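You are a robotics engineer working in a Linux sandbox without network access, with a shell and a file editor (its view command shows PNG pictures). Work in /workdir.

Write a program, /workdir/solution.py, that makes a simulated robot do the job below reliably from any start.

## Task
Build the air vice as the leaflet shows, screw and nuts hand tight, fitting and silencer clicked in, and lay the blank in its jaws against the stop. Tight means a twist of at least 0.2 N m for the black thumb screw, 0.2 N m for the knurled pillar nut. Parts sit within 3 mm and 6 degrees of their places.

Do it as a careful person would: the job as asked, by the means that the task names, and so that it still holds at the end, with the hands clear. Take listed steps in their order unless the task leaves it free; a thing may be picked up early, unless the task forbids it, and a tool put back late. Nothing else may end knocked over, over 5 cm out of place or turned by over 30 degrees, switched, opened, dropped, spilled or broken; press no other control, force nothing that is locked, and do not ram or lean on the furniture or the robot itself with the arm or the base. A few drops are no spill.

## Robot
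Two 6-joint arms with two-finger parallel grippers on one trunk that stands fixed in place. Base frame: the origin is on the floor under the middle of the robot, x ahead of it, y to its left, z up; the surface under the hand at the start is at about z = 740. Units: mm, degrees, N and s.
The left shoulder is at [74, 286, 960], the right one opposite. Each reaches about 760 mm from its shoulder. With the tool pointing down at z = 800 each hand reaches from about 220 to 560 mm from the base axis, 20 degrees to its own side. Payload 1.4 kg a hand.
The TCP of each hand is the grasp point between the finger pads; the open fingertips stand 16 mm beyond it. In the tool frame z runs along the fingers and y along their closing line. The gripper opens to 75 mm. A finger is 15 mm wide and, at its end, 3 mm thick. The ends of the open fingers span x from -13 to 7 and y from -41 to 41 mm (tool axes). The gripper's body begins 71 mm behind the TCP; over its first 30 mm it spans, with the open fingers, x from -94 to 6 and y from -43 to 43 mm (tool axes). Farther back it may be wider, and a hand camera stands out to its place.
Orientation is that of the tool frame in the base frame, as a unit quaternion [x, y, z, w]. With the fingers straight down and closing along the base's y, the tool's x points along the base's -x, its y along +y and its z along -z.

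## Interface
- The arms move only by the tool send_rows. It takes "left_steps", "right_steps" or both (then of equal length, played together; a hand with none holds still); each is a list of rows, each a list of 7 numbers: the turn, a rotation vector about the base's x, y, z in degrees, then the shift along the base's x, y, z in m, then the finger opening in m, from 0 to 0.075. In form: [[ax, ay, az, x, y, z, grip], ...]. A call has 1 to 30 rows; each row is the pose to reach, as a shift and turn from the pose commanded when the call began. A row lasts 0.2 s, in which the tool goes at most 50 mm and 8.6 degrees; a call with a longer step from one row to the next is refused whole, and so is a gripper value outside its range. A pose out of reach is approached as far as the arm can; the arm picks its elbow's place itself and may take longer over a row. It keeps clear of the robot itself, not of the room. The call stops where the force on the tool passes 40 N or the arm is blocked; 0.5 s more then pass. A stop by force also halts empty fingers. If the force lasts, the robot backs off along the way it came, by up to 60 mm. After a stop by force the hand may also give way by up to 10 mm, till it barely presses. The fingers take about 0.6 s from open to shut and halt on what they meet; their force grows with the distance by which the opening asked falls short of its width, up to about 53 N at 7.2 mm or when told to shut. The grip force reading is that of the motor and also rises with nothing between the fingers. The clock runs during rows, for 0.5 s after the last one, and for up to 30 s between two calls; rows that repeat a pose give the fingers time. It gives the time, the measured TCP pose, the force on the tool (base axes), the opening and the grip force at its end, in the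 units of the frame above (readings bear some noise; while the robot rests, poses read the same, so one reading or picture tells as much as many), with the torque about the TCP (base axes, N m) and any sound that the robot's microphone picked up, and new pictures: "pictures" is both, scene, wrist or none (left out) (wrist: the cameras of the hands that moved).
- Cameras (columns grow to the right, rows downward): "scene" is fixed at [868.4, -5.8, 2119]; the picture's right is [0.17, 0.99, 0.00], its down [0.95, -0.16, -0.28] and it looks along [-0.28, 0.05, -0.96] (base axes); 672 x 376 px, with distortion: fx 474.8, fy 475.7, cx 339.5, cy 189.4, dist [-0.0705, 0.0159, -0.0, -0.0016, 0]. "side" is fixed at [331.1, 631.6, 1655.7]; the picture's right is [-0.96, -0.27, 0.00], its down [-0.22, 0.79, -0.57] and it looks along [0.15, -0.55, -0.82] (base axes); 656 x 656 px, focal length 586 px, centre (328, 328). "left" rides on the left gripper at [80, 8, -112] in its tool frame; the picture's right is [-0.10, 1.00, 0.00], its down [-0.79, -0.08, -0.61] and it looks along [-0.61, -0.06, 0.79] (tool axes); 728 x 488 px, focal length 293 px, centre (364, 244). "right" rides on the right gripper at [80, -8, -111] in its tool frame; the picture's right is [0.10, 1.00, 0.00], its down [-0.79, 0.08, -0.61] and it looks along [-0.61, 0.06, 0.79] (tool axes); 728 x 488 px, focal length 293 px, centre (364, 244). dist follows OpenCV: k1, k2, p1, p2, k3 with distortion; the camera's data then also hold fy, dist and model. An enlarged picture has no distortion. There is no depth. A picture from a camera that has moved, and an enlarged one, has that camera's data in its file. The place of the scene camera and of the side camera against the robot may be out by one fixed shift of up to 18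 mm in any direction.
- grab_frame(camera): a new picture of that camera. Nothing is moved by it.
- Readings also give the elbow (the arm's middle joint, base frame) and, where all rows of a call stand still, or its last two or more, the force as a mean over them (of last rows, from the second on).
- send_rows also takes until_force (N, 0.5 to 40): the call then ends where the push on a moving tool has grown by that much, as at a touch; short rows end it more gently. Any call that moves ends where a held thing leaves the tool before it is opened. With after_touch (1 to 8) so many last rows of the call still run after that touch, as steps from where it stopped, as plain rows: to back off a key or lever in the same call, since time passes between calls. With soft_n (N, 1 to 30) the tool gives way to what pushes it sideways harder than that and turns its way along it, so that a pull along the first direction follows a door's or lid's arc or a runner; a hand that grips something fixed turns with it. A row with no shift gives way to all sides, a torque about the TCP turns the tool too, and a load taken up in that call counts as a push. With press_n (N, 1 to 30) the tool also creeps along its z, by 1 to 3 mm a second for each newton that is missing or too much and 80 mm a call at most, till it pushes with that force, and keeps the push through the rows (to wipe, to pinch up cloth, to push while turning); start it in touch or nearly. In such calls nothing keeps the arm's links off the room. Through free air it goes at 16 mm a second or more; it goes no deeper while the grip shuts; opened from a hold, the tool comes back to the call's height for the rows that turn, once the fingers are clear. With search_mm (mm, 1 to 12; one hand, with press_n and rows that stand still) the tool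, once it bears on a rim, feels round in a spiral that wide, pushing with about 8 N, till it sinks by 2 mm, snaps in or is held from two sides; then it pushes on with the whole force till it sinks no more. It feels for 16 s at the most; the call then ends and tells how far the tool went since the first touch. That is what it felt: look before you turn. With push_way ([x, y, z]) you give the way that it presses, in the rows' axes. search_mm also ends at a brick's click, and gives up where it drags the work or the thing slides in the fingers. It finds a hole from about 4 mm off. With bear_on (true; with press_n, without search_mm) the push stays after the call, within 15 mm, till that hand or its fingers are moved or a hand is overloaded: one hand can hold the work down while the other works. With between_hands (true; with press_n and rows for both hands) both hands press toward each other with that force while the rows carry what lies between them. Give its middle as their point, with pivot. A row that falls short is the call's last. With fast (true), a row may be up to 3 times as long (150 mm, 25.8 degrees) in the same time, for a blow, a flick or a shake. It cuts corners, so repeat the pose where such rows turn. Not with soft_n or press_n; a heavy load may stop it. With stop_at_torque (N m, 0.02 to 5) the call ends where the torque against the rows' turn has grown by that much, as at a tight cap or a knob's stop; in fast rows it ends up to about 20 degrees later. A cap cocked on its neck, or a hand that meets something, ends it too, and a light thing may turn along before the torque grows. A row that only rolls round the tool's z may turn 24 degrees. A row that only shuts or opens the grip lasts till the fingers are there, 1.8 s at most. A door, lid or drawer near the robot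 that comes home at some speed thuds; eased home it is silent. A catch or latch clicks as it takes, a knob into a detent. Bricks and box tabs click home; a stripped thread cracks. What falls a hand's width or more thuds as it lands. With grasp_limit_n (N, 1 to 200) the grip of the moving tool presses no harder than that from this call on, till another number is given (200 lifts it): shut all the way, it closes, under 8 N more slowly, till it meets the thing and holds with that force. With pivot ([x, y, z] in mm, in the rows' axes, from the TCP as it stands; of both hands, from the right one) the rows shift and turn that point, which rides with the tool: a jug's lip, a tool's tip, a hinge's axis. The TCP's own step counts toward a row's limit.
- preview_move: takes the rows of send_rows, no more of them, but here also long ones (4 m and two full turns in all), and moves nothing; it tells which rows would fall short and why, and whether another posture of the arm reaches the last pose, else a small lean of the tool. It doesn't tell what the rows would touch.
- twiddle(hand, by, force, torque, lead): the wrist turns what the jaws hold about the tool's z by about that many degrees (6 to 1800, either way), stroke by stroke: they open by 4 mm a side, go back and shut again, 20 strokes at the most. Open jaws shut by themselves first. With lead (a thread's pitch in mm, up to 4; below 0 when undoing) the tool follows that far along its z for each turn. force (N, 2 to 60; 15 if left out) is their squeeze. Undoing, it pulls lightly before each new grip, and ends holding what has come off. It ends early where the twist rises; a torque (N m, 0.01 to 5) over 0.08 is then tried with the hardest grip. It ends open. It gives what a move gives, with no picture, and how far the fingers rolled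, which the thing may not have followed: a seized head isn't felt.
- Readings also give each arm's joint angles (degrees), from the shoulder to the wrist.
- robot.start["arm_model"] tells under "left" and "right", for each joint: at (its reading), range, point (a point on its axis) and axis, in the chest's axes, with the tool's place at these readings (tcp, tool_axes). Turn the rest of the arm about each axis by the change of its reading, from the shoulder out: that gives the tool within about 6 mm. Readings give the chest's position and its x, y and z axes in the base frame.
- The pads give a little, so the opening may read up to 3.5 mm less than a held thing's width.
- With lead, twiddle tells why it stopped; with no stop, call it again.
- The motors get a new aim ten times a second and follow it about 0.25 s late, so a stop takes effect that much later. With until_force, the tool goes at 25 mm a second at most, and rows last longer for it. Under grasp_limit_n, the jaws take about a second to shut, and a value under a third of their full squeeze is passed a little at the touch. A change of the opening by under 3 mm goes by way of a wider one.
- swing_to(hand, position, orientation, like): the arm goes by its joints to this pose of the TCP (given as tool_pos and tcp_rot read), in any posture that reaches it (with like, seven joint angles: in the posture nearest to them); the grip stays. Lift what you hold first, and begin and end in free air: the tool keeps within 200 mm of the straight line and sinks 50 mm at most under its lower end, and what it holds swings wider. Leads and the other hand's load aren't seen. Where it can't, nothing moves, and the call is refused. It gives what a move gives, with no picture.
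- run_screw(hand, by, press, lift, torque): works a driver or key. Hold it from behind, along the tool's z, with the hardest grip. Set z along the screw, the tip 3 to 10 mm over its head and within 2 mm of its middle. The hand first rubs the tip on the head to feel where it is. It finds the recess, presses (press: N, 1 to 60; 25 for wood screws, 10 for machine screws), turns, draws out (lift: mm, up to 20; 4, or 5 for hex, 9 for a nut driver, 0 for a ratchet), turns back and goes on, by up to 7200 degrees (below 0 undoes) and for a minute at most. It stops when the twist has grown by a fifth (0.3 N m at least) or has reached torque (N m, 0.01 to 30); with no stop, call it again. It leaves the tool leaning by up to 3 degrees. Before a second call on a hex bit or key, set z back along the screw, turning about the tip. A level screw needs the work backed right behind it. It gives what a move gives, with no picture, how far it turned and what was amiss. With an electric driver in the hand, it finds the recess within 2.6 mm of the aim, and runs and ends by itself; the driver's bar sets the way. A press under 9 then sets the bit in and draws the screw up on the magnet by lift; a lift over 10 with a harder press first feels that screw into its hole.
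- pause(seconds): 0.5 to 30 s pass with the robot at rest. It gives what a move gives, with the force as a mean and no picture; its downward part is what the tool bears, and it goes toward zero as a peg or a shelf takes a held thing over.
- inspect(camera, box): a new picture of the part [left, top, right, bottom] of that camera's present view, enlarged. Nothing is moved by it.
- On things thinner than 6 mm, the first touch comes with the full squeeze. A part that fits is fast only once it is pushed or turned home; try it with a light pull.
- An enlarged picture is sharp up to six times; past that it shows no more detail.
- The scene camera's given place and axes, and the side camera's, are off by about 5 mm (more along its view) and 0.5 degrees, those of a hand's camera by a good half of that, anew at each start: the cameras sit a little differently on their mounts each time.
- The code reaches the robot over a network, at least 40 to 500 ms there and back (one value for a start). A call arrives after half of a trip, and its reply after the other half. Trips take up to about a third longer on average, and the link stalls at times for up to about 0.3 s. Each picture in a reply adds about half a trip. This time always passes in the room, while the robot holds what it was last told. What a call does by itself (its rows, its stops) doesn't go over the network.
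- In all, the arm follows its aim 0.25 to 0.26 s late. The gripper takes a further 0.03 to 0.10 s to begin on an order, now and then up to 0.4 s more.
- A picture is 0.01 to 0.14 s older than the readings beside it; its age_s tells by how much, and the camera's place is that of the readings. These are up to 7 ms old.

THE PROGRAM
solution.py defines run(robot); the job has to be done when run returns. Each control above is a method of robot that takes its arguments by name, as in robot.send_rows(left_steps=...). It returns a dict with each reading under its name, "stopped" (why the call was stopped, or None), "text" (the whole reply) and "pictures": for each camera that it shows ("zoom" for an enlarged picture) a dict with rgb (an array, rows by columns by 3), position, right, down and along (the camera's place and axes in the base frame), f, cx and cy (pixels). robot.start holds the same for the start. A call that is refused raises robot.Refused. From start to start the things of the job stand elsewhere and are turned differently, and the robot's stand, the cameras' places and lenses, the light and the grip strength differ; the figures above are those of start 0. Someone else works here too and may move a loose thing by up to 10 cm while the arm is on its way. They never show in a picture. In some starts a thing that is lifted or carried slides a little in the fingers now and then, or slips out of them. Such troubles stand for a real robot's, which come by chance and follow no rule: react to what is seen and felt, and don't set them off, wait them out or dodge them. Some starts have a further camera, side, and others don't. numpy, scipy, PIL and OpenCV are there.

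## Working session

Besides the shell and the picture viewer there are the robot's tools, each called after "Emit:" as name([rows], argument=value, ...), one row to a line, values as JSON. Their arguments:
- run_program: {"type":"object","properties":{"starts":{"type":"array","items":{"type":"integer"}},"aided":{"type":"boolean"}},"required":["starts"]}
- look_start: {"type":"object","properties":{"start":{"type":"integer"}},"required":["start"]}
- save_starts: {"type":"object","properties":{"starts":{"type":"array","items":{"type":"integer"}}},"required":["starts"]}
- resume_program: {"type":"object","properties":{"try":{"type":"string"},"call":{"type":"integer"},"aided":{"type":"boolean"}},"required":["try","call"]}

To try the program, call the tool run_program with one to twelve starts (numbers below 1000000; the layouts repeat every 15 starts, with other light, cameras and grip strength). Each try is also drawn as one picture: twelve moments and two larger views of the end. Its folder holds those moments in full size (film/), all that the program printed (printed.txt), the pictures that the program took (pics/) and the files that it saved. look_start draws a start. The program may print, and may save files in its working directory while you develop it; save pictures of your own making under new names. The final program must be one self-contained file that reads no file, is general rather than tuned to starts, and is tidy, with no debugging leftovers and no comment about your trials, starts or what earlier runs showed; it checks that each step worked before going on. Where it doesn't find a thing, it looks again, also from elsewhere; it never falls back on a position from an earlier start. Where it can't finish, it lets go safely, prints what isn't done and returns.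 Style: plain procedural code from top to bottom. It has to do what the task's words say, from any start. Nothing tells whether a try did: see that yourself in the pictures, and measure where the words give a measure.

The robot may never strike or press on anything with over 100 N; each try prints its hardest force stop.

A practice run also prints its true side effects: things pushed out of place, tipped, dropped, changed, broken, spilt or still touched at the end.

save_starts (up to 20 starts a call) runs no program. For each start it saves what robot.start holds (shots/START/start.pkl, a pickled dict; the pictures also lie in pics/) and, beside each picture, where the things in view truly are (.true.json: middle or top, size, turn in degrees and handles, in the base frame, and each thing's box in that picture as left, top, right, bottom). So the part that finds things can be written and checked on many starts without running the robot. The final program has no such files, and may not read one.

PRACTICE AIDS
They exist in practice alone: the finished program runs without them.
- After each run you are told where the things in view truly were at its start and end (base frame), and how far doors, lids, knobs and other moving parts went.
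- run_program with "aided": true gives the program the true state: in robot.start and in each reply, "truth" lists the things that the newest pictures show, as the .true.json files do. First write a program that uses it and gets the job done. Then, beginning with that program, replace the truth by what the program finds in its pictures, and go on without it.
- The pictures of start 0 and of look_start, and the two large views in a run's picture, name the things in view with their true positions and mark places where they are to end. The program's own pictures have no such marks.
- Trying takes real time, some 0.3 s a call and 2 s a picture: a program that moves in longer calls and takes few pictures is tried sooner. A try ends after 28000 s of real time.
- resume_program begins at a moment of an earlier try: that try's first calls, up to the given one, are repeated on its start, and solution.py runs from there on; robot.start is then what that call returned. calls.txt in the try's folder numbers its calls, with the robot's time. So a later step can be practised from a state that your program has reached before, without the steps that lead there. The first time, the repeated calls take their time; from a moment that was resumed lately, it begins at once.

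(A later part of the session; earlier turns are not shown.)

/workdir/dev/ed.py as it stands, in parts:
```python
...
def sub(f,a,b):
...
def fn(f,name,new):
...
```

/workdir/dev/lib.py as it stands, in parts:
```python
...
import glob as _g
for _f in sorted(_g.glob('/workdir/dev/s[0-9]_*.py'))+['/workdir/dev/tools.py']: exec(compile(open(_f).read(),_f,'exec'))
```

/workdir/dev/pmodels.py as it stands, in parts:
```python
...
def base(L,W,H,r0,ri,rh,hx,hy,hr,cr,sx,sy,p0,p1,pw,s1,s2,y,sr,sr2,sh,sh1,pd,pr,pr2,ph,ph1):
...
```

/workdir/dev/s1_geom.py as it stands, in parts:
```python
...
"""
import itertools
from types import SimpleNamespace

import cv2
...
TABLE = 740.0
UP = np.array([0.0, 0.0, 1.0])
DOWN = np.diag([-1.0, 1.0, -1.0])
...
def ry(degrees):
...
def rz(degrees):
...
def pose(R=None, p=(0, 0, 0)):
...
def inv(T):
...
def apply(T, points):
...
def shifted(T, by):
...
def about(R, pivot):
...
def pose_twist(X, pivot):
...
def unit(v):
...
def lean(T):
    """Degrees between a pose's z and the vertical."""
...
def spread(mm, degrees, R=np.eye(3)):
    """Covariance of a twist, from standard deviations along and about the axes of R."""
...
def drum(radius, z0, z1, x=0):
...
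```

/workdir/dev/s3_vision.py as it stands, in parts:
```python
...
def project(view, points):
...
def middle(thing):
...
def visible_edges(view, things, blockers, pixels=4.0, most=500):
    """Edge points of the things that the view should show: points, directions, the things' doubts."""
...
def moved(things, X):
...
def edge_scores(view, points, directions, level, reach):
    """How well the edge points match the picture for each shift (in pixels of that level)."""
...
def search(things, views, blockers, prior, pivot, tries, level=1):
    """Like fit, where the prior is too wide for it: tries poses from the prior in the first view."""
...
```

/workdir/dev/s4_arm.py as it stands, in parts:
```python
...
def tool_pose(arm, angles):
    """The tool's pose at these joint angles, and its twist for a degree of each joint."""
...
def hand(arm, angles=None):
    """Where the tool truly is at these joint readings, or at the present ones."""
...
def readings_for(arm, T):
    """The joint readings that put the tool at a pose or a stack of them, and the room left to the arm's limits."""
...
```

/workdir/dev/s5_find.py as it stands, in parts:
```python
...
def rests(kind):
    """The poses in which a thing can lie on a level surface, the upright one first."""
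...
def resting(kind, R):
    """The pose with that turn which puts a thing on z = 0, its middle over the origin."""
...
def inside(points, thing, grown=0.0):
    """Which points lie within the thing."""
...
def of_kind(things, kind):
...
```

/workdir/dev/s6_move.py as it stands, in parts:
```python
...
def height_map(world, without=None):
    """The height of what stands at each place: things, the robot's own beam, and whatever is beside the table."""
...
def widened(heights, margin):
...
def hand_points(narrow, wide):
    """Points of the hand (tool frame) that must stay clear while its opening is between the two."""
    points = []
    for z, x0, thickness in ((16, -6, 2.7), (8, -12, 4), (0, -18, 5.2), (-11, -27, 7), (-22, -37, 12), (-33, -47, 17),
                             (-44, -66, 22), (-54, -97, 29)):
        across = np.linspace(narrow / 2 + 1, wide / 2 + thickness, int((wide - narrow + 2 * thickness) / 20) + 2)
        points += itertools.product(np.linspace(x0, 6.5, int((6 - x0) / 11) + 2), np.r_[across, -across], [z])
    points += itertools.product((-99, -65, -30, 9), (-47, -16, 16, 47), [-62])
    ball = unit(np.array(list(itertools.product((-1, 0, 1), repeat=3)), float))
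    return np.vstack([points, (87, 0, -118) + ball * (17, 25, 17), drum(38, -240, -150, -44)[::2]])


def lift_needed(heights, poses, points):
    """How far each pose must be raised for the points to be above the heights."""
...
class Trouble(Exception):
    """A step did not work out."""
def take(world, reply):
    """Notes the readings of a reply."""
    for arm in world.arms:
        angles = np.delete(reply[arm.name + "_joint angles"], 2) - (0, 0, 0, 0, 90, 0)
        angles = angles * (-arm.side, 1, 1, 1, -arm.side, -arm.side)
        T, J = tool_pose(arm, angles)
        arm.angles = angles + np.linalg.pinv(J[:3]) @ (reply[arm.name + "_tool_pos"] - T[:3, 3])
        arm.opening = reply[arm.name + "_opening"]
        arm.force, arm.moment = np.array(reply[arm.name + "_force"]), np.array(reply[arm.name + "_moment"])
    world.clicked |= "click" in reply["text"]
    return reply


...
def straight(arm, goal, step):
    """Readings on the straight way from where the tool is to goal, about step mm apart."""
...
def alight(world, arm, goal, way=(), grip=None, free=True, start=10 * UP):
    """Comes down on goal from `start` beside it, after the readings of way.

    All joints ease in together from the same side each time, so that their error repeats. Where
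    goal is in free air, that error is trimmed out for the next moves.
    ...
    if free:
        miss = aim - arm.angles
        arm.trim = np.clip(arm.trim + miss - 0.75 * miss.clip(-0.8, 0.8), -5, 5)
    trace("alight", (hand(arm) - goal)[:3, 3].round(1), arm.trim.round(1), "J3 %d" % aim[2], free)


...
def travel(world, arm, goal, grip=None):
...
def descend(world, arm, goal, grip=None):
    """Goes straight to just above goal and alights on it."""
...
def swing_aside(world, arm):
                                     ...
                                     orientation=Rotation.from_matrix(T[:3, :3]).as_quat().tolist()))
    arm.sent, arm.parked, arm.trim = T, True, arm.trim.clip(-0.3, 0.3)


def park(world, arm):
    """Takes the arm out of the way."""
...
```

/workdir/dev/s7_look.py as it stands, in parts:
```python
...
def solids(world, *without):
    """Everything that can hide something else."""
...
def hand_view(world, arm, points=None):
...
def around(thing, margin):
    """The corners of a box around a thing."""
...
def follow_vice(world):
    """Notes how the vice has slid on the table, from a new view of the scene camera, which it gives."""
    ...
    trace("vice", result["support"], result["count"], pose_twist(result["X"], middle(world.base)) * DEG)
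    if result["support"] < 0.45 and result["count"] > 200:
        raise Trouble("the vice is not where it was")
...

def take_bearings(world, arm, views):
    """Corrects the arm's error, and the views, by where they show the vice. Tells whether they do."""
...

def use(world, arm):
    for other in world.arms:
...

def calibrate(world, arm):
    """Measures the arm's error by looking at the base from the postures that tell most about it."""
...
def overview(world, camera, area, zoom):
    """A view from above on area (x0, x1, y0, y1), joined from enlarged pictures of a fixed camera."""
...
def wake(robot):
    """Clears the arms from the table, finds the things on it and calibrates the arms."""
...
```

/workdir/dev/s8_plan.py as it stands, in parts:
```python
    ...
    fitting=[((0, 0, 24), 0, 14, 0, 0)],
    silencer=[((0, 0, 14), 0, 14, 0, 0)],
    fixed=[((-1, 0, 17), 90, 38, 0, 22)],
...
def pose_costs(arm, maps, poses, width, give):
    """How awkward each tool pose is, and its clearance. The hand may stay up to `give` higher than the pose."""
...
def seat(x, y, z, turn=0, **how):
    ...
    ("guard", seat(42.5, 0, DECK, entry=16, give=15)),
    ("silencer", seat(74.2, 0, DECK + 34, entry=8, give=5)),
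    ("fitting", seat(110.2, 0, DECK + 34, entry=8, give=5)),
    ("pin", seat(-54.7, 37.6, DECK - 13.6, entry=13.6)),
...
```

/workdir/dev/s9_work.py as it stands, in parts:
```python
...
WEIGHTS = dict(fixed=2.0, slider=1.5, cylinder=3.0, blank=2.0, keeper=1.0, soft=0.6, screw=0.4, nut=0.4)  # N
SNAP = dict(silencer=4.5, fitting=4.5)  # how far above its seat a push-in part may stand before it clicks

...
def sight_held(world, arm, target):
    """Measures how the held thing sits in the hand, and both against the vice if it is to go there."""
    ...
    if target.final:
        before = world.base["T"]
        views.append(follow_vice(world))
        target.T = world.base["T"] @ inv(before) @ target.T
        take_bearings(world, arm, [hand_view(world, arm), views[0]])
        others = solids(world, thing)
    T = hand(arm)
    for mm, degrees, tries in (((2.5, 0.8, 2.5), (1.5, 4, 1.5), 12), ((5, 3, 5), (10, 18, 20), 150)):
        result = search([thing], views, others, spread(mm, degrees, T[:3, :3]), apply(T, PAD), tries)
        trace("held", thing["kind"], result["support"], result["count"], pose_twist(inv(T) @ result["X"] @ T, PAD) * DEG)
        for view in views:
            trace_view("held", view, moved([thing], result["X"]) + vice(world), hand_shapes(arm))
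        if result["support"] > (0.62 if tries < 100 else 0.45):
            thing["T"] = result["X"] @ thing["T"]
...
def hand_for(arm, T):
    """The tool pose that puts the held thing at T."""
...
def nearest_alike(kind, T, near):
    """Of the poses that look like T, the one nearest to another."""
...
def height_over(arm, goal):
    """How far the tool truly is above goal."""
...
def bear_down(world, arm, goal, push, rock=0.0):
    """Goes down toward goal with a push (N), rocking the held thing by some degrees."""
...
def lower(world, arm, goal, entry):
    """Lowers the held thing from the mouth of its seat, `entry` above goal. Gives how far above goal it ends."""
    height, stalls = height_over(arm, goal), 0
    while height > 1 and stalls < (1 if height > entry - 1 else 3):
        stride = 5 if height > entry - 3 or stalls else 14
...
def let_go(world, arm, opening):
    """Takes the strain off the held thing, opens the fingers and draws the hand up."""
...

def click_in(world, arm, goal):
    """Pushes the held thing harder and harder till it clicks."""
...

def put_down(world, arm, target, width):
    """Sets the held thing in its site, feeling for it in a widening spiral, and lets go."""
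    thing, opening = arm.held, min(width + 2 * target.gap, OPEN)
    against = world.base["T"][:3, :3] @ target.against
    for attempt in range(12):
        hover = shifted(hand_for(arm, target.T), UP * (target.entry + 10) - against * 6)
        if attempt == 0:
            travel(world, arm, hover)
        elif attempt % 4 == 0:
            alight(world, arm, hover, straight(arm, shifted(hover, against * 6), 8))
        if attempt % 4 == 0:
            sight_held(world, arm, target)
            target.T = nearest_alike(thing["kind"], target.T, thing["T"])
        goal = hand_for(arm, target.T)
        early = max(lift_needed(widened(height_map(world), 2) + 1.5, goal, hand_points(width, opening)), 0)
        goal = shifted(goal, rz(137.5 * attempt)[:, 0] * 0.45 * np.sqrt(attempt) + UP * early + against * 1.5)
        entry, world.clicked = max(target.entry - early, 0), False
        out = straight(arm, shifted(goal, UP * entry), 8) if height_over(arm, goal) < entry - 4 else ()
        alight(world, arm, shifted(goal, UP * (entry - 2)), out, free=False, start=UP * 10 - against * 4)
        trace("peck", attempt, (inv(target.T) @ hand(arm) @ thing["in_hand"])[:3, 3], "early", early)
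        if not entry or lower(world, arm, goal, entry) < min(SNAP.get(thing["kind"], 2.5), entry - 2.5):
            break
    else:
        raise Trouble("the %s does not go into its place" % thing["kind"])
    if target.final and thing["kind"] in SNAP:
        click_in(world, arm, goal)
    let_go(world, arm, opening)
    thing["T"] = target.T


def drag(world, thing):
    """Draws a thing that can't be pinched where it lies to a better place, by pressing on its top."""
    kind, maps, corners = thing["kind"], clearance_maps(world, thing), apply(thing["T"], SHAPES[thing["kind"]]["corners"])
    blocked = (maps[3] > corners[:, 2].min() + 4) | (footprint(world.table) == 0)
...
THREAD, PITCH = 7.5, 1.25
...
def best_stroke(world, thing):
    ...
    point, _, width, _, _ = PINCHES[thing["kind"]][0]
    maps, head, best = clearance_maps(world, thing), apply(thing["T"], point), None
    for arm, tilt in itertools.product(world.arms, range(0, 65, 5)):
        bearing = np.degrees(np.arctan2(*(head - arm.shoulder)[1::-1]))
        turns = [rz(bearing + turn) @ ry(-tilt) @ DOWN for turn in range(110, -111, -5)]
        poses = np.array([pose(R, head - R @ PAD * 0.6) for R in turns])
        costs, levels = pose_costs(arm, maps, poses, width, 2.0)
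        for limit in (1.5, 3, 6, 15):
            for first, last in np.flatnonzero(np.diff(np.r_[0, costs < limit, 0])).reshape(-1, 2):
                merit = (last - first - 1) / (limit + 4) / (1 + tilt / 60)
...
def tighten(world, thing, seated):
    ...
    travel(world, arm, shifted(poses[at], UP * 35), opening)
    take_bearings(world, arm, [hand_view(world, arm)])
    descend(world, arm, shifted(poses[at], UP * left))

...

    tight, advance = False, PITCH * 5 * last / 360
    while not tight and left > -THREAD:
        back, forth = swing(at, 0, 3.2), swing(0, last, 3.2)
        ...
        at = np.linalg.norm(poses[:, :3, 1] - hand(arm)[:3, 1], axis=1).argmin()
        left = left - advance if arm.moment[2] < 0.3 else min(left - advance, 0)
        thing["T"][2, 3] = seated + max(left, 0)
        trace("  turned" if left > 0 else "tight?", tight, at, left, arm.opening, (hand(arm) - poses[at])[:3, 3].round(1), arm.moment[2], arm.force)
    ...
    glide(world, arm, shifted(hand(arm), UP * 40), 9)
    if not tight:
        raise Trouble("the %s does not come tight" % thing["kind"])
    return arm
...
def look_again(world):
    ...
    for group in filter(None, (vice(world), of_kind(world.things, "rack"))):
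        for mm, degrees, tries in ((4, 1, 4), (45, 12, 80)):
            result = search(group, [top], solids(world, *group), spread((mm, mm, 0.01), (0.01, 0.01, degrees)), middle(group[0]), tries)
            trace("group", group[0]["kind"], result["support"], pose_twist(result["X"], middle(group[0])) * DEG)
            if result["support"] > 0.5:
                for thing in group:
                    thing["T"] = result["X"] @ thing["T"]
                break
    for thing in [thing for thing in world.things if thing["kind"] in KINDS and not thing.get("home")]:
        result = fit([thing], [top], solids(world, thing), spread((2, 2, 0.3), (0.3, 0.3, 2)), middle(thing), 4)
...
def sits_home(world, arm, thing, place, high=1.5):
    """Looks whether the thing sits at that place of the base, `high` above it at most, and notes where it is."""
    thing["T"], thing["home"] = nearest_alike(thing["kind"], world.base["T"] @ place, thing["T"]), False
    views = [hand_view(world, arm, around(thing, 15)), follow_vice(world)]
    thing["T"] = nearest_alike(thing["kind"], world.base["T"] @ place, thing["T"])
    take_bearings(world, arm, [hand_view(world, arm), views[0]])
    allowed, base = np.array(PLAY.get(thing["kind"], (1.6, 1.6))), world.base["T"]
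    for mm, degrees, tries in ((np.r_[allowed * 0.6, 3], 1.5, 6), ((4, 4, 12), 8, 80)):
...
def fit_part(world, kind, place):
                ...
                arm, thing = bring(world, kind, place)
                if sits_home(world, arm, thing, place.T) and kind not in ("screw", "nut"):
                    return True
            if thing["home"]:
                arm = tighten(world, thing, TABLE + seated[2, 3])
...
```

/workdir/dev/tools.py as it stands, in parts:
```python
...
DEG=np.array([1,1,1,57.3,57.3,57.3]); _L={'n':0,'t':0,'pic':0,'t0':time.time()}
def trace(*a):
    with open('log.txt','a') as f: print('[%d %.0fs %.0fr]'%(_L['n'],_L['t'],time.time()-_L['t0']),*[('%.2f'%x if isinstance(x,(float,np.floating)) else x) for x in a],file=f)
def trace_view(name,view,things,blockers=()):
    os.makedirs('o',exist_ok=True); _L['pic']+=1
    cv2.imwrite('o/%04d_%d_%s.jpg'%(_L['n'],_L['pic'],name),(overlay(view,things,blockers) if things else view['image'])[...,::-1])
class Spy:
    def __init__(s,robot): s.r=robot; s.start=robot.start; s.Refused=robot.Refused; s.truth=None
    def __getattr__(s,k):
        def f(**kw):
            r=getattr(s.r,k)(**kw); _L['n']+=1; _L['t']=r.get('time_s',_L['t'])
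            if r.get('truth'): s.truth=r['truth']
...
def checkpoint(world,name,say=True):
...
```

```bash
cd /workdir; grep CHECKPOINT runs/030_start12/log.txt | tail -5; n=$(grep "STEP 16" runs/030_start12/log.txt | cut -c2-5); W=150 dev/G 030_start12 $n $((n+30)) bearings vice group STOPPED alight | head -24;  n=$(grep "STEP 17" runs/030_start12/log.txt | cut -c2-5); W=90 dev/G 030_start12 $n $((n+60)) bearings vice group STOPPED alight bear;  W=110 dev/G 030_start12 850 880 bearings vice group STOPPED alight bear
```

```text
[1366 2952s 2529r] CHECKPOINT STEP 15
[1784 3769s 4036r] CHECKPOINT STEP 16
[2085 4318s 4551r] CHECKPOINT STEP 17
[2137 4423s 4648r] CHECKPOINT STEP 18
[2261 4611s 4822r] CHECKPOINT end
1784 peck 11 [-1.4 -0.6 7.37] early 6.69
1784 TROUBLE the silencer does not go into its place
1784 CHECKPOINT STEP 16
1784 site False 6.15 [483. 465. 750.] gap 9
1786 held silencer 0.69 131 [-0.17 0. -0.38 0.01 2.4 -0.04]
1787 peck 0 [-2.1 -0.81 0.39] early 0
1789 plan fitting right pick 0.21 direct 0.47 0.47 via 1000.00 tilt 37.90 J3 127.44
1794 closely fitting 0.94 171 [0.75 2.64 -1.38 2.37 -0.74 -4.98]
1796 gripped 12.90 [0.95 -0.47 1.76 0.27 0.49 0.3]
1797 site True 0.46 [605. -12. 796.] gap 9
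1801 held fitting 0.95 118 [-0.75 -0. 0.3 -0.18 0.7 0.15]
1802 peck 0 [-0.29 0.28 5.07] early 0
1803 bear 1 0.00 [0.8 0. 0.7] [-5.3 -2.1 1.9]
1803 height 1.78 of 8
1804 bear 1 0.00 [1.1 -0.1 1.8] [-3. -2.2 2.3]
1804 height 1.96 of 8
1805 TEXT heard: snap
1805 bear 3 1.50 [0.2 -0.2 0.4] [2.4 -0.3 3.3]
1805 height 0.93 of 8
1806 bear 6 0.00 [-0.9 0.3 -1.5] [1.6 0.6 6.4]
1806 click 6 1.43 [1.6 0.6 6.4] False
1807 bear 12 0.00 [-2.4 -0.7 -3.9] [-4. -1.5 10.6]
1807 click 12 0.93 [-4. -1.5 10.6] False
1808 TROUBLE stopped in row 3 (right hand): the arm was blocked; the commanded pose is now the measured one
2085 TROUBLE stopped in row 3 (right hand): the arm was blocked; the commanded pose is now
2085 CHECKPOINT STEP 17
2085 site False 0.23 [464. -85. 747.] gap 9
2086 TEXT heard: pop
2087 held fitting 0.96 119 [0.28 -0. -0.16 0.04 -0.27 -0.02]
2088 peck 0 [0.62 -1.06 6.64] early 0
2089 height 8.00 of 8
2090 peck 1 [0.41 -0.28 6.77] early 0
2091 height 8.01 of 8
2092 peck 2 [1.21 -1.52 6.79] early 0
2093 height 8.06 of 8
2094 peck 3 [1.76 0.61 6.49] early 0
2095 height 7.72 of 8
2097 held fitting 0.96 119 [-0. 0. 0.01 0.15 0.04 -0.12]
2098 peck 4 [-1.3 -1.55 6.61] early 0
2099 height 7.77 of 8
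2100 peck 5 [0.13 -1.28 6.79] early 0
2101 height 7.88 of 8
2102 peck 6 [-1.67 -0.2 4.66] early 0
2103 height 0.01 of 8
2105 plan pin left pick 0.24 direct 0.47 0.01 via 1000.00 tilt 40.26 J3 62.59
2110 closely pin 0.96 156 [-0.03 -4.33 1.78 -0.24 0.89 -0.09]
2112 gripped 8.90 [-2.44 1.51 -1.43 -0.07 -0.55 -0.1]
2113 site True 0.48 [557. 150. 748.] gap 9
2117 held pin 0.87 183 [-0.4 -0.08 -1.18 0.2 0.78 -0.17]
2118 peck 0 [3.48 3.01 13.44] early 0
2119 height 13.88 of 13.60
2120 peck 1 [3.46 3.15 13.45] early 0
2121 height 13.53 of 13.60
2122 peck 2 [3.73 1.35 13.93] early 0
2123 height 14.04 of 13.60
2124 peck 3 [5.84 3.12 13.51] early 0
2125 height 14.13 of 13.60
2129 held pin 0.85 183 [-0.12 -0.07 0.21 -0.18 0.12 0.17]
2130 peck 4 [0.55 0.39 12.46] early 0
2131 height 4.87 of 13.60
2132 height -0.12 of 13.60
2137 HOME? pin 0.90 150 [1.02 -0.21 -0.57 0.4 0.18 -0.]
2137 CHECKPOINT STEP 18
2137 plan blank right pick 0.62 direct 1.91 1.23 via 1000.00 tilt 48.43 J3 84.05
2142 closely blank 0.97 323 [-0.18 0.03 2.34 0.6 -0.69 0.56]
2144 gripped 56.10 [0.52 -0.31 -0.67 -0.14 -0.06 0.35]
2145 site True 1.92 [525. 132. 797.] gap 6.50
850 closely nut 0.16 223 [1.82 -2.6 -0.21 0.95 1.99 0.1]
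850 TROUBLE the nut is not where it was
850 CHECKPOINT STEP 12
850 plan soft left pick 3.42 direct 5.48 5.30 via 1000.00 tilt 60.69 J3 40.28
850 plan soft left pick 1.40 direct 2000.00 5.30 via 10.40 tilt 50.45 J3 145.24
852 closely soft 0.76 417 [-1.3 2.81 -1.82 1.12 -0.27 0.3]
854 gripped 11.20 [0.33 0.01 1.17 0.06 -0.31 0.11]
855 site True 4.32 [591. 199. 762.] gap 6.50
858 site False 0.13 [478. 19. 768.] gap 9
861 held soft 0.92 291 [-1.81 -0.04 2.67 -0.44 -1.93 -0.14]
862 peck 0 [-1.5 -1.55 -0.53] early 0
876 plan soft left pick 1.46 direct 2000.00 5.30 via 10.40 tilt 50.43 J3 145.24
876 plan soft left pick 0.73 direct 5.30 5.30 via 1000.00 tilt 39.91 J3 91.36
879 closely soft 0.88 269 [1.86 -2.93 -0.53 0.26 -2.28 1.36]
```

```bash
cd /workdir; dev/G 030_start12 2105 2131 bearings vice group STOPPED bear height peck held | cut -c1-90
cd dev; python3 - <<'E'
from ed import *
F='s6_move.py'
sub(F,'''    return np.vstack([points, (87, 0, -118) + ball * (17, 25, 17), drum(38, -240, -150, -44)[::2]])''',
'''    camera = np.vstack([(87, 0, -118) + ball * (25, 32, 25), (48, 0, -118) + ball[::2] * 18])
    return np.vstack([points, camera, drum(38, -240, -150, -44)[::2]])''')
sub(F,'''    world.clicked |= "click" in reply["text"]
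''','''    for sound in re.findall("snap|click|pop", " ".join(re.findall("heard:.*", reply["text"]))):
        world.clicked = sound != "pop"
''')
sub('s1_geom.py','import itertools\n','import itertools\nimport re\n')
fn('s1_geom.py','rx',''); fn('s1_geom.py','wrap','')
sub(F,'''        miss = aim - arm.angles
        arm.trim = np.clip(arm.trim + miss - 0.75 * miss.clip(-0.8, 0.8), -5, 5)
''','''        miss = aim - arm.angles
        arm.trim = 0.97 * arm.trim + 0.25 * miss * (np.abs(miss).max() < 1.5)
''')
sub(F,'arm.sent, arm.parked, arm.trim = T, True, arm.trim.clip(-0.3, 0.3)','arm.sent, arm.parked = T, True')
F='s7_look.py'
sub(F,'''    if result["support"] < 0.45 and result["count"] > 200:''','''    if result["support"] < 0.45 - 20 / (result["count"] + 1):''')
sub(F,'''def use(world''','''def find_vice(world, arm, *views):
    """Notes where the vice is and where the hand is against it. Gives the scene camera's view of it."""
    view = follow_vice(world)
    if not take_bearings(world, arm, [hand_view(world, arm), *views]):
        raise Trouble("the %s hand's camera does not find the vice" % arm.name)
    return view


def use(world''')
fn(F,'calibrate','''
def outlooks(world, arm, centre, distances, spots):
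    """Tool poses in free air from which the hand camera has centre at one of the spots of its picture."""
    bearing, poses = np.degrees(np.arctan2(*(centre - arm.shoulder)[1::-1])), []
    for turn, tilt, distance, spot in itertools.product(range(-90, 91, 30), (-30, -10, 10, 35), distances, spots):
        R = rz(bearing + turn) @ ry(-tilt) @ DOWN
        poses.append(pose(R, centre - R @ apply(arm.camera, distance * unit(np.r_[spot, 1]))))
    poses = np.array(poses)
    clear = lift_needed(widened(height_map(world), 30), poses, hand_points(OPEN, OPEN)) < -35
    return poses[clear & (readings_for(arm, poses)[1] > 8)]


def calibrate(world, arm):
    """Measures the arm's error by looking at the base from the postures that tell most about it."""
    use(world, arm)
    centre, seen = middle(world.base), 0
    poses = outlooks(world, arm, centre, (260, 340, 420), ((0, 0), (-0.4, 0), (0.4, 0), (0, -0.4), (0, 0.4)))
    choices = [(T, np.c_[np.eye(6, 3), tool_pose(arm, readings_for(arm, T)[0])[1], np.zeros(6)]) for T in poses]
    for _ in range(min(10, len(choices))):
        gains = [np.linalg.det(H @ arm.doubt @ H.T + spread(1, 0.2)) for _, H in choices]
        near = [np.linalg.norm(T[:3, 3] - centre) for T, _ in choices]
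        travel(world, arm, choices.pop(np.argmax(gains / np.power(near, 2)) if seen else np.argmin(near))[0])
        seen += take_bearings(world, arm, [hand_view(world, arm, around(world.base, 10 if seen > 2 else 50))])
        if seen == 5:
            return
    raise Trouble("the %s hand's camera does not find the base" % arm.name)


def two_views(world, centre):
    """Close views of a point from two sides, and the arm whose camera took them."""
    arm = min(world.arms, key=lambda arm: abs(np.linalg.norm(centre - arm.shoulder) - 450))
    use(world, arm)
    poses = outlooks(world, arm, centre, (210, 260, 330), ((0, -0.45), (0, 0)))
    if not len(poses):
        raise Trouble("no hand camera gets near enough")
    eyes = (poses @ arm.camera)[:, :3, 3] - centre
    costs, views = np.linalg.norm(eyes, axis=1) / 300 - unit(eyes)[:, 2], []
    for _ in range(2):
        travel(world, arm, poses[costs.argmin()], OPEN)
        views.append(hand_view(world, arm, centre + 50 * np.vstack([np.eye(3), -np.eye(3)])))
        costs = costs + 3 * np.maximum(unit(eyes) @ unit(eyes[costs.argmin()]), 0.8)
    return arm, views


def identify(views, things, kinds, centre):
    """The thing of those kinds that the views show best near centre, in whatever pose, besides the known things."""
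    grid, guesses = np.mgrid[-24:25:1.5, -24:25:1.5, -21:22:3].reshape(3, -1).T + centre, []
    grid = grid[~np.any([inside(grid, thing, 2) for thing in things if np.linalg.norm(middle(thing) - centre) < 200], 0).ravel()
                | np.zeros(len(grid), bool)]
    shifts = [np.rint((project(view, grid)[0] - project(view, centre)[0]) / 4 + 45).clip(0, 90).astype(int) for view in views]
    for kind in kinds:
        tilts = [resting(kind, ry(tilt)) for tilt in range(0, 181, 15)] if kind in ROUND else rests(kind)
        for rest in tilts:
            for turn in range(0, 360, 360 if kind in ROUND and abs(rest[2, 2]) > 0.99 else 12):
                thing = dict(kind=kind, T=pose(rz(turn)) @ rest)
                scores = -1.0 * (grid[:, 2] < TABLE + middle(thing)[2] - 6)
                thing["T"] = shifted(thing["T"], centre - middle(thing))
                for view, shift in zip(views, shifts):
                    scores += edge_scores(view, *visible_edges(view, [thing], [], 6.0, 80)[:2], 2, 45)[shift[:, 1], shift[:, 0]]
                guesses.append((scores.max(), dict(thing, T=shifted(thing["T"], grid[scores.argmax()] - centre))))
    found = []
    for score, thing in sorted(guesses, key=lambda guess: -guess[0])[:14]:
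        thing["T"] = fit([thing], views, things, spread(3, 8), middle(thing), 3, most=200)["X"] @ thing["T"]
        fits = [fit([thing], [view], things, spread(1, 1), middle(thing), 2, most=200) for view in views]
        found.append(dict(thing, clear=np.mean([f["support"] * min(1, f["count"] / 60) for f in fits]), doubt=1.5))
    return max(found, key=lambda thing: thing["clear"])
''')
F='s8_plan.py'
sub(F,'silencer=[((0, 0, 14), 0, 14, 0, 0)]','silencer=[((0, 0, 20), 0, 14, 0, 0)]')
sub(F,'entry=8, give=5)),\n    ("fitting", seat(110.2, 0, DECK + 34, entry=8, give=5))','entry=8, give=1)),\n    ("fitting", seat(110.2, 0, DECK + 34, entry=8, give=1))')
F='s9_work.py'
sub(F,'''        before = world.base["T"]
        views.append(follow_vice(world))
        target.T = world.base["T"] @ inv(before) @ target.T
        take_bearings(world, arm, [hand_view(world, arm), views[0]])
        others = solids(world, thing)
''','''        before = world.base["T"]
        views.append(find_vice(world, arm, views[0]))
        target.T = world.base["T"] @ inv(before) @ target.T
        others = solids(world, thing)
    elif target.entry:
        rack = of_kind(world.things, "rack")
        result = search(rack, [hand_view(world, arm), views[0]], solids(world, *rack), spread((3, 3, 1), (0.3, 0.3, 0.7)), target.T[:3, 3], 6)
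        trace("rack", result["support"], result["count"], pose_twist(result["X"], target.T[:3, 3]) * DEG)
        if result["support"] > 0.5:
            arm.local = inv(result["X"]) @ arm.local
            views[0]["T"], others = hand(arm) @ arm.camera, solids(world, thing)
''')
sub(F,'''    views = [hand_view(world, arm, around(thing, 15)), follow_vice(world)]
    thing["T"] = nearest_alike(thing["kind"], world.base["T"] @ place, thing["T"])
    take_bearings(world, arm, [hand_view(world, arm), views[0]])
''','''    views = [hand_view(world, arm, around(thing, 15))]
    views.append(find_vice(world, arm, views[0]))
    thing["T"] = nearest_alike(thing["kind"], world.base["T"] @ place, thing["T"])
''')
sub(F,'SNAP = dict(silencer=4.5, fitting=4.5)  # how far above its seat a push-in part may stand before it clicks','CLICKING, THREADED = ("silencer", "fitting"), ("screw", "nut")')
sub(F,'''    while height > 1 and stalls <''','''    while height > 1 and not world.clicked and stalls <''')
fn(F,'click_in','')
fn(F,'put_down','''
def put_down(world, arm, target, width):
    """Sets the held thing in its site, feeling for it in a widening spiral, and lets go."""
    thing, opening = arm.held, min(width + 2 * target.gap, OPEN)
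    against, clicks = world.base["T"][:3, :3] @ target.against, target.final and thing["kind"] in CLICKING
    drift, world.clicked = np.zeros(3), False
    for attempt in range(20):
        hover = shifted(hand_for(arm, target.T), UP * (target.entry + 10) - against * 6)
        if attempt == 0:
            travel(world, arm, hover)
        elif attempt % 4 == 0:
            alight(world, arm, hover, straight(arm, shifted(hover, against * 6), 8))
        if attempt % 4 == 0:
            sight_held(world, arm, target)
            target.T = nearest_alike(thing["kind"], target.T, thing["T"])
        goal = hand_for(arm, target.T)
        early = 0 if clicks else max(lift_needed(widened(height_map(world), 2) + 1.5, goal, hand_points(width, opening)), 0)
        goal = shifted(goal, rz(137.5 * attempt)[:, 0] * 0.45 * np.sqrt(attempt) + UP * early + against * 1.5)
        entry = max(target.entry - early, 0)
        out = straight(arm, shifted(goal, UP * entry), 8) if height_over(arm, goal) < entry - 4 else ()
        alight(world, arm, shifted(goal, UP * (entry - 2) - drift), out, free=False, start=UP * 10 - against * 4)
        drift += 0.4 * ((np.diag([1, 1, 0]) - np.outer(against, against)) @ (hand(arm) - goal)[:3, 3]).clip(-2, 2)
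        trace("peck", attempt, (inv(world.base["T"]) @ (hand(arm) @ thing["in_hand"] - target.T))[:3, 3].round(1), "early", early)
        if entry < 3 or lower(world, arm, goal, entry) < min(3.5, entry - 2.5) or world.clicked:
            break
    else:
        raise Trouble("the %s does not go into its place" % thing["kind"])
    for push in (4, 8, 12) if clicks else ():
        if not world.clicked:
            bear_down(world, arm, goal, push, 1)
    let_go(world, arm, opening)
    thing["T"] = target.T
''')
sub(F,'''    take_bearings(world, arm, [hand_view(world, arm)])
    descend(''','''    before = thing["T"]
    find_vice(world, arm)
    poses = thing["T"] @ inv(before) @ poses
    descend(''')
sub(F,'range(0, 65, 5)):\n        bearing','range(0, 56, 5)):\n        bearing')
sub(F,'''        costs, levels = pose_costs(arm, maps, poses, width, 2.0)
''','''        costs, levels = pose_costs(arm, maps, poses, width, 2.0)
        costs += np.maximum(lift_needed(maps[-1], poses, body) + 10, 0) / 2
''')
sub(F,'''apply(thing["T"], point), None
''','''apply(thing["T"], point), None
    body = np.array([point for point in hand_points(width, width + 18) if point[2] < -40])
''')
sub(F,'''        left = left - advance if arm.moment[2] < 0.3 else min(left - advance, 0)
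''','''        astray = np.linalg.norm((hand(arm) - poses[at])[:2, 3]) > 7
        left = left - advance if arm.moment[2] < 0.3 else min(left - advance, 0)
''')
sub(F,'''    tight, advance = False, PITCH * 5 * last / 360
    while not tight and left''','''    tight, astray, advance = False, False, PITCH * 5 * last / 360
    while not tight and not astray and left''')
sub(F,'''    if not tight:
        raise''','''    if astray or not tight:
        raise''')
sub(F,'''                if sits_home(world, arm, thing, place.T) and kind not in ("screw", "nut"):
                    return True
''','''                thing["home"] = sits_home(world, arm, thing, place.T) and (world.clicked or kind not in CLICKING)
                if thing["home"] and kind not in THREADED:
                    return True
''')
sub(F,'''        for mm, degrees, tries in ((4, 1, 4), (45, 12, 80)):
            result = search(group, [top], solids(world, *group), spread((mm, mm, 0.01), (0.01, 0.01, degrees)), middle(group[0]), tries)
            trace("group", group[0]["kind"], result["support"], pose_twist(result["X"], middle(group[0])) * DEG)
            if result["support"] > 0.5:
                for thing in group:
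                    thing["T"] = result["X"] @ thing["T"]
                break
''','''        for mm, turn in [(4, 0)] + [(45, turn) for turn in sorted(range(-60, 61, 2), key=abs)]:
            centre, prior = middle(group[0]), spread((mm, mm, 0.01), (0.01, 0.01, 1))
            result = search(moved(group, about(rz(turn), centre)), [top], solids(world, *group), prior, centre, 4)
            if result["support"] > 0.55:
                trace("group", group[0]["kind"], result["support"], turn, pose_twist(result["X"], centre) * DEG)
                for thing in group:
                    thing["T"] = result["X"] @ about(rz(turn), centre) @ thing["T"]
                break
''')
sub('tools.py','''            r=getattr(s.r,k)(**kw);''','''            if time.time()-_L['t0']>LIMIT['real'] or LIMIT['troubles']<0: raise Cap()
            r=getattr(s.r,k)(**kw);''')
sub('tools.py','''class Spy:''','''LIMIT=dict(real=3600,troubles=8)
class Cap(BaseException): pass
class Spy:''')
sub('tools.py','''def trace(*a):
''','''def trace(*a):
    if a[0]=='TROUBLE': LIMIT['troubles']-=1
''')
E
sed -i '/unused local/d' lint.py; python3 lint.py
cd ..; cat > solution.py <<'E'
import sys
sys.path.insert(0,'/workdir/dev')
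from lib import *
def run(robot):
    world=wake(Spy(robot)); checkpoint(world,'woke'); D=[]
    for t in world.things: trace(t['kind'],middle(t).round(),round(lean(t['T'])),t['clear'])
    spots=[middle(t) for t in world.things if t['kind'] in KINDS and (lean(t['T'])>3 or t['clear']<1.15)]
    if len(of_kind(world.things,'nut'))<4: spots.append(np.array([470.,0,760]))
    for c in spots[:4]:
        D.append((c,two_views(world,c)[1]))
    pickle.dump((D,world.things),open('D.pkl','wb'))
    for a in world.arms: park(world,a)
    pickle.dump(overview(world,'scene',world.area,4),open('top.pkl','wb'))
E
```

```text
2105 plan pin left pick 0.24 direct 0.47 0.01 via 1000.00 tilt 40.26 J3 62.59
2109 alight [-0.7 3.7 -2.5] [-0. 0.2 -1. 0.2 0. -0.] J3 56 True
2110 closely pin 0.96 156 [-0.03 -4.33 1.78 -0.24 0.89 -0.09]
2111 alight [2.3 0.5 2.7] [-0. 0.2 -1. 0.2 0. -0.] J3 59 False
2112 gripped 8.90 [-2.44 1.51 -1.43 -0.07 -0.55 -0.1]
2113 site True 0.48 [557. 150. 748.] gap 9
2114 alight [3.6 3.5 1.] [-0.1 0.1 -0.8 0.1 0.1 -0.1] J3 83 True
2118 alight [3.4 2.2 1.8] [-0.1 0.1 -0.8 0.1 0.1 -0.1] J3 86 False
2120 alight [3.8 2.1 1.8] [-0.1 0.1 -0.8 0.1 0.1 -0.1] J3 86 False
2122 alight [3.4 1.5 2.3] [-0.1 0.1 -0.8 0.1 0.1 -0.1] J3 86 False
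2124 alight [5.2 1.5 1.9] [-0.1 0.1 -0.8 0.1 0.1 -0.1] J3 86 False
2126 alight [4. 2.1 0.5] [-0.2 0. -0.3 0. 0.1 -0.2] J3 85 True
2130 alight [1.3 0.5 0.8] [-0.2 0. -0.3 0. 0.1 -0.2] J3 86 False
unused {'fit_part', 'wake', 'identify', 'two_views', 'STEPS', 'PLATE'}
```

Emit:
run_program(starts=[0,8,11,14])

```text
start 0: the program ran to its end; ended at 121 s after 56 calls; force stops 0; side effects: none; picture: runs/031_start0/film.png
truly, at the start (base frame, mm): short dowel pin middle [357.0, 159.0, 755.0], turned -155.0 degrees; short dowel pin middle [409.0, -347.0, 755.0], turned -2.0 degrees; fixed jaw middle [532.0, 367.0, 756.0], turned -94.0 degrees; sliding jaw middle [423.0, 464.0, 756.0], turned 27.0 degrees; keeper strip middle [719.0, 88.0, 745.0], turned -103.0 degrees; stepped soft jaw middle [542.0, 437.0, 760.0], turned 138.0 degrees; keeper strip middle [665.0, 305.0, 745.0], turned 150.0 degrees; stepped soft jaw middle [604.0, 498.0, 760.0], turned 176.0 degrees; air cylinder middle [592.0, -68.0, 761.0], turned -96.0 degrees; rod guard middle [572.0, -204.0, 758.0], turned -74.0 degrees; orange tipped stop pin middle [407.0, -133.0, 777.0], turned -90.0 degrees; trial blank middle [737.0, -74.0, 750.0], turned 75.0 degrees; black thumb screw middle [546.0, -319.0, 773.0], turned 86.0 degrees; knurled pillar nut middle [463.0, -43.0, 774.0], turned -90.0 degrees; knurled pillar nut middle [463.0, -97.0, 774.0], turned -90.0 degrees; knurled pillar nut middle [463.0, -151.0, 774.0], turned -90.0 degrees
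truly, at the end (base frame, mm): short dowel pin middle [357.0, 159.0, 755.0], turned -155.0 degrees; short dowel pin middle [409.0, -347.0, 755.0], turned -2.0 degrees; fixed jaw middle [532.0, 367.0, 756.0], turned -94.0 degrees; sliding jaw middle [423.0, 464.0, 756.0], turned 27.0 degrees; keeper strip middle [719.0, 88.0, 745.0], turned -103.0 degrees; stepped soft jaw middle [542.0, 437.0, 760.0], turned 138.0 degrees; keeper strip middle [665.0, 305.0, 745.0], turned 150.0 degrees; stepped soft jaw middle [604.0, 498.0, 760.0], turned 176.0 degrees; air cylinder middle [592.0, -68.0, 761.0], turned -96.0 degrees; rod guard middle [572.0, -204.0, 758.0], turned -74.0 degrees; orange tipped stop pin middle [407.0, -133.0, 777.0], turned -90.0 degrees; trial blank middle [737.0, -74.0, 750.0], turned 75.0 degrees; black thumb screw middle [546.0, -319.0, 773.0], turned 86.0 degrees; knurled pillar nut middle [463.0, -43.0, 774.0], turned -90.0 degrees; knurled pillar nut middle [463.0, -97.0, 774.0], turned -90.0 degrees; knurled pillar nut middle [463.0, -151.0, 774.0], turned -90.0 degrees

start 8: the program ran to its end; ended at 110 s after 53 calls; force stops 0; side effects: none; picture: runs/031_start8/film.png
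truly, at the start (base frame, mm): short dowel pin middle [425.0, 197.0, 755.0], turned 72.0 degrees; short dowel pin middle [385.0, 93.0, 755.0], turned 159.0 degrees; fixed jaw middle [492.0, 394.0, 756.0], turned 151.0 degrees; sliding jaw middle [394.0, 434.0, 756.0], turned 47.0 degrees; keeper strip middle [652.0, 467.0, 745.0], turned -65.0 degrees; stepped soft jaw middle [574.0, 365.0, 760.0], turned 164.0 degrees; keeper strip middle [723.0, 120.0, 745.0], turned -11.0 degrees; stepped soft jaw middle [532.0, 522.0, 760.0], turned 162.0 degrees; air cylinder middle [621.0, -79.0, 761.0], turned -24.0 degrees; rod guard middle [625.0, -233.0, 758.0], turned -46.0 degrees; orange tipped stop pin middle [407.0, -133.0, 777.0], turned -90.0 degrees; trial blank middle [749.0, -219.0, 750.0], turned 6.0 degrees; black thumb screw middle [510.0, -334.0, 773.0], turned -42.0 degrees; knurled pillar nut middle [467.0, -5.0, 767.0], turned -75.0 degrees; knurled pillar nut middle [472.0, -64.0, 774.0], turned 3.0 degrees; knurled pillar nut middle [455.0, -125.0, 774.0], turned 144.0 degrees
truly, at the end (base frame, mm): short dowel pin middle [425.0, 197.0, 755.0], turned 72.0 degrees; short dowel pin middle [385.0, 93.0, 755.0], turned 159.0 degrees; fixed jaw middle [492.0, 394.0, 756.0], turned 151.0 degrees; sliding jaw middle [394.0, 434.0, 756.0], turned 47.0 degrees; keeper strip middle [652.0, 467.0, 745.0], turned -65.0 degrees; stepped soft jaw middle [574.0, 365.0, 760.0], turned 164.0 degrees; keeper strip middle [723.0, 120.0, 745.0], turned -11.0 degrees; stepped soft jaw middle [532.0, 522.0, 760.0], turned 162.0 degrees; air cylinder middle [621.0, -79.0, 761.0], turned -24.0 degrees; rod guard middle [625.0, -233.0, 758.0], turned -46.0 degrees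; orange tipped stop pin middle [407.0, -133.0, 777.0], turned -90.0 degrees; trial blank middle [749.0, -219.0, 750.0], turned 6.0 degrees; black thumb screw middle [510.0, -334.0, 773.0], turned -42.0 degrees; knurled pillar nut middle [467.0, -5.0, 767.0], turned -75.0 degrees; knurled pillar nut middle [472.0, -64.0, 774.0], turned 3.0 degrees; knurled pillar nut middle [455.0, -125.0, 774.0], turned 144.0 degrees

start 11: the program ran to its end; ended at 134 s after 70 calls; force stops 0; side effects: none; picture: runs/031_start11/film.png
truly, at the start (base frame, mm): short dowel pin middle [512.0, -262.0, 755.0], turned 59.0 degrees; short dowel pin middle [460.0, -470.0, 755.0], turned -87.0 degrees; fixed jaw middle [251.0, 208.0, 756.0], turned -8.0 degrees; sliding jaw middle [343.0, 312.0, 756.0], turned -158.0 degrees; keeper strip middle [530.0, 247.0, 745.0], turned -27.0 degrees; stepped soft jaw middle [490.0, 115.0, 760.0], turned -44.0 degrees; keeper strip middle [526.0, 34.0, 745.0], turned -110.0 degrees; stepped soft jaw middle [313.0, 89.0, 760.0], turned 163.0 degrees; air cylinder middle [453.0, -377.0, 761.0], turned -89.0 degrees; rod guard middle [592.0, -399.0, 758.0], turned 178.0 degrees; orange tipped stop pin middle [257.0, -369.0, 777.0], turned -87.0 degrees; trial blank middle [537.0, -495.0, 750.0], turned -151.0 degrees; black thumb screw middle [369.0, -526.0, 773.0], turned -14.0 degrees; knurled pillar nut middle [267.0, -201.0, 758.0], turned 90.0 degrees; knurled pillar nut middle [310.0, -330.0, 774.0], turned -87.0 degrees; knurled pillar nut middle [314.0, -384.0, 774.0], turned -87.0 degrees
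truly, at the end (base frame, mm): short dowel pin middle [512.0, -262.0, 755.0], turned 59.0 degrees; short dowel pin middle [460.0, -470.0, 755.0], turned -87.0 degrees; fixed jaw middle [251.0, 208.0, 756.0], turned -8.0 degrees; sliding jaw middle [343.0, 312.0, 756.0], turned -158.0 degrees; keeper strip middle [530.0, 247.0, 745.0], turned -27.0 degrees; stepped soft jaw middle [490.0, 115.0, 760.0], turned -44.0 degrees; keeper strip middle [526.0, 34.0, 745.0], turned -110.0 degrees; stepped soft jaw middle [313.0, 89.0, 760.0], turned 163.0 degrees; air cylinder middle [453.0, -377.0, 761.0], turned -89.0 degrees; rod guard middle [592.0, -399.0, 758.0], turned 178.0 degrees; orange tipped stop pin middle [257.0, -369.0, 777.0], turned -87.0 degrees; trial blank middle [537.0, -495.0, 750.0], turned -151.0 degrees; black thumb screw middle [369.0, -526.0, 773.0], turned -14.0 degrees; knurled pillar nut middle [267.0, -201.0, 758.0], turned 90.0 degrees; knurled pillar nut middle [310.0, -330.0, 774.0], turned -87.0 degrees; knurled pillar nut middle [314.0, -384.0, 774.0], turned -87.0 degrees

start 14: the program ran to its end; ended at 133 s after 60 calls; force stops 0; side effects: none; picture: runs/031_start14/film.png
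truly, at the start (base frame, mm): short dowel pin middle [438.0, 38.0, 755.0], turned 126.0 degrees; short dowel pin middle [620.0, -306.0, 755.0], turned -58.0 degrees; fixed jaw middle [399.0, 379.0, 756.0], turned -48.0 degrees; sliding jaw middle [497.0, 587.0, 756.0], turned 126.0 degrees; keeper strip middle [699.0, 322.0, 745.0], turned -141.0 degrees; stepped soft jaw middle [523.0, 314.0, 760.0], turned -89.0 degrees; keeper strip middle [632.0, 444.0, 745.0], turned -128.0 degrees; stepped soft jaw middle [526.0, 465.0, 760.0], turned 43.0 degrees; air cylinder middle [617.0, -88.0, 761.0], turned -100.0 degrees; rod guard middle [400.0, 179.0, 758.0], turned 114.0 degrees; orange tipped stop pin middle [400.0, -130.0, 777.0], turned -88.0 degrees; trial blank middle [681.0, -206.0, 750.0], turned 83.0 degrees; black thumb screw middle [411.0, -333.0, 773.0], turned -57.0 degrees; knurled pillar nut middle [471.0, -43.0, 774.0], turned 7.0 degrees; knurled pillar nut middle [455.0, -92.0, 774.0], turned -88.0 degrees; knurled pillar nut middle [456.0, -146.0, 774.0], turned -88.0 degrees
truly, at the end (base frame, mm): short dowel pin middle [438.0, 38.0, 755.0], turned 126.0 degrees; short dowel pin middle [620.0, -306.0, 755.0], turned -58.0 degrees; fixed jaw middle [399.0, 379.0, 756.0], turned -48.0 degrees; sliding jaw middle [497.0, 587.0, 756.0], turned 126.0 degrees; keeper strip middle [699.0, 322.0, 745.0], turned -141.0 degrees; stepped soft jaw middle [523.0, 314.0, 760.0], turned -89.0 degrees; keeper strip middle [632.0, 444.0, 745.0], turned -128.0 degrees; stepped soft jaw middle [526.0, 465.0, 760.0], turned 43.0 degrees; air cylinder middle [617.0, -88.0, 761.0], turned -100.0 degrees; rod guard middle [400.0, 179.0, 758.0], turned 114.0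 degrees; orange tipped stop pin middle [400.0, -130.0, 777.0], turned -88.0 degrees; trial blank middle [681.0, -206.0, 750.0], turned 83.0 degrees; black thumb screw middle [411.0, -333.0, 773.0], turned -57.0 degrees; knurled pillar nut middle [471.0, -43.0, 774.0], turned 7.0 degrees; knurled pillar nut middle [455.0, -92.0, 774.0], turned -88.0 degrees; knurled pillar nut middle [456.0, -146.0, 774.0], turned -88.0 degrees
```

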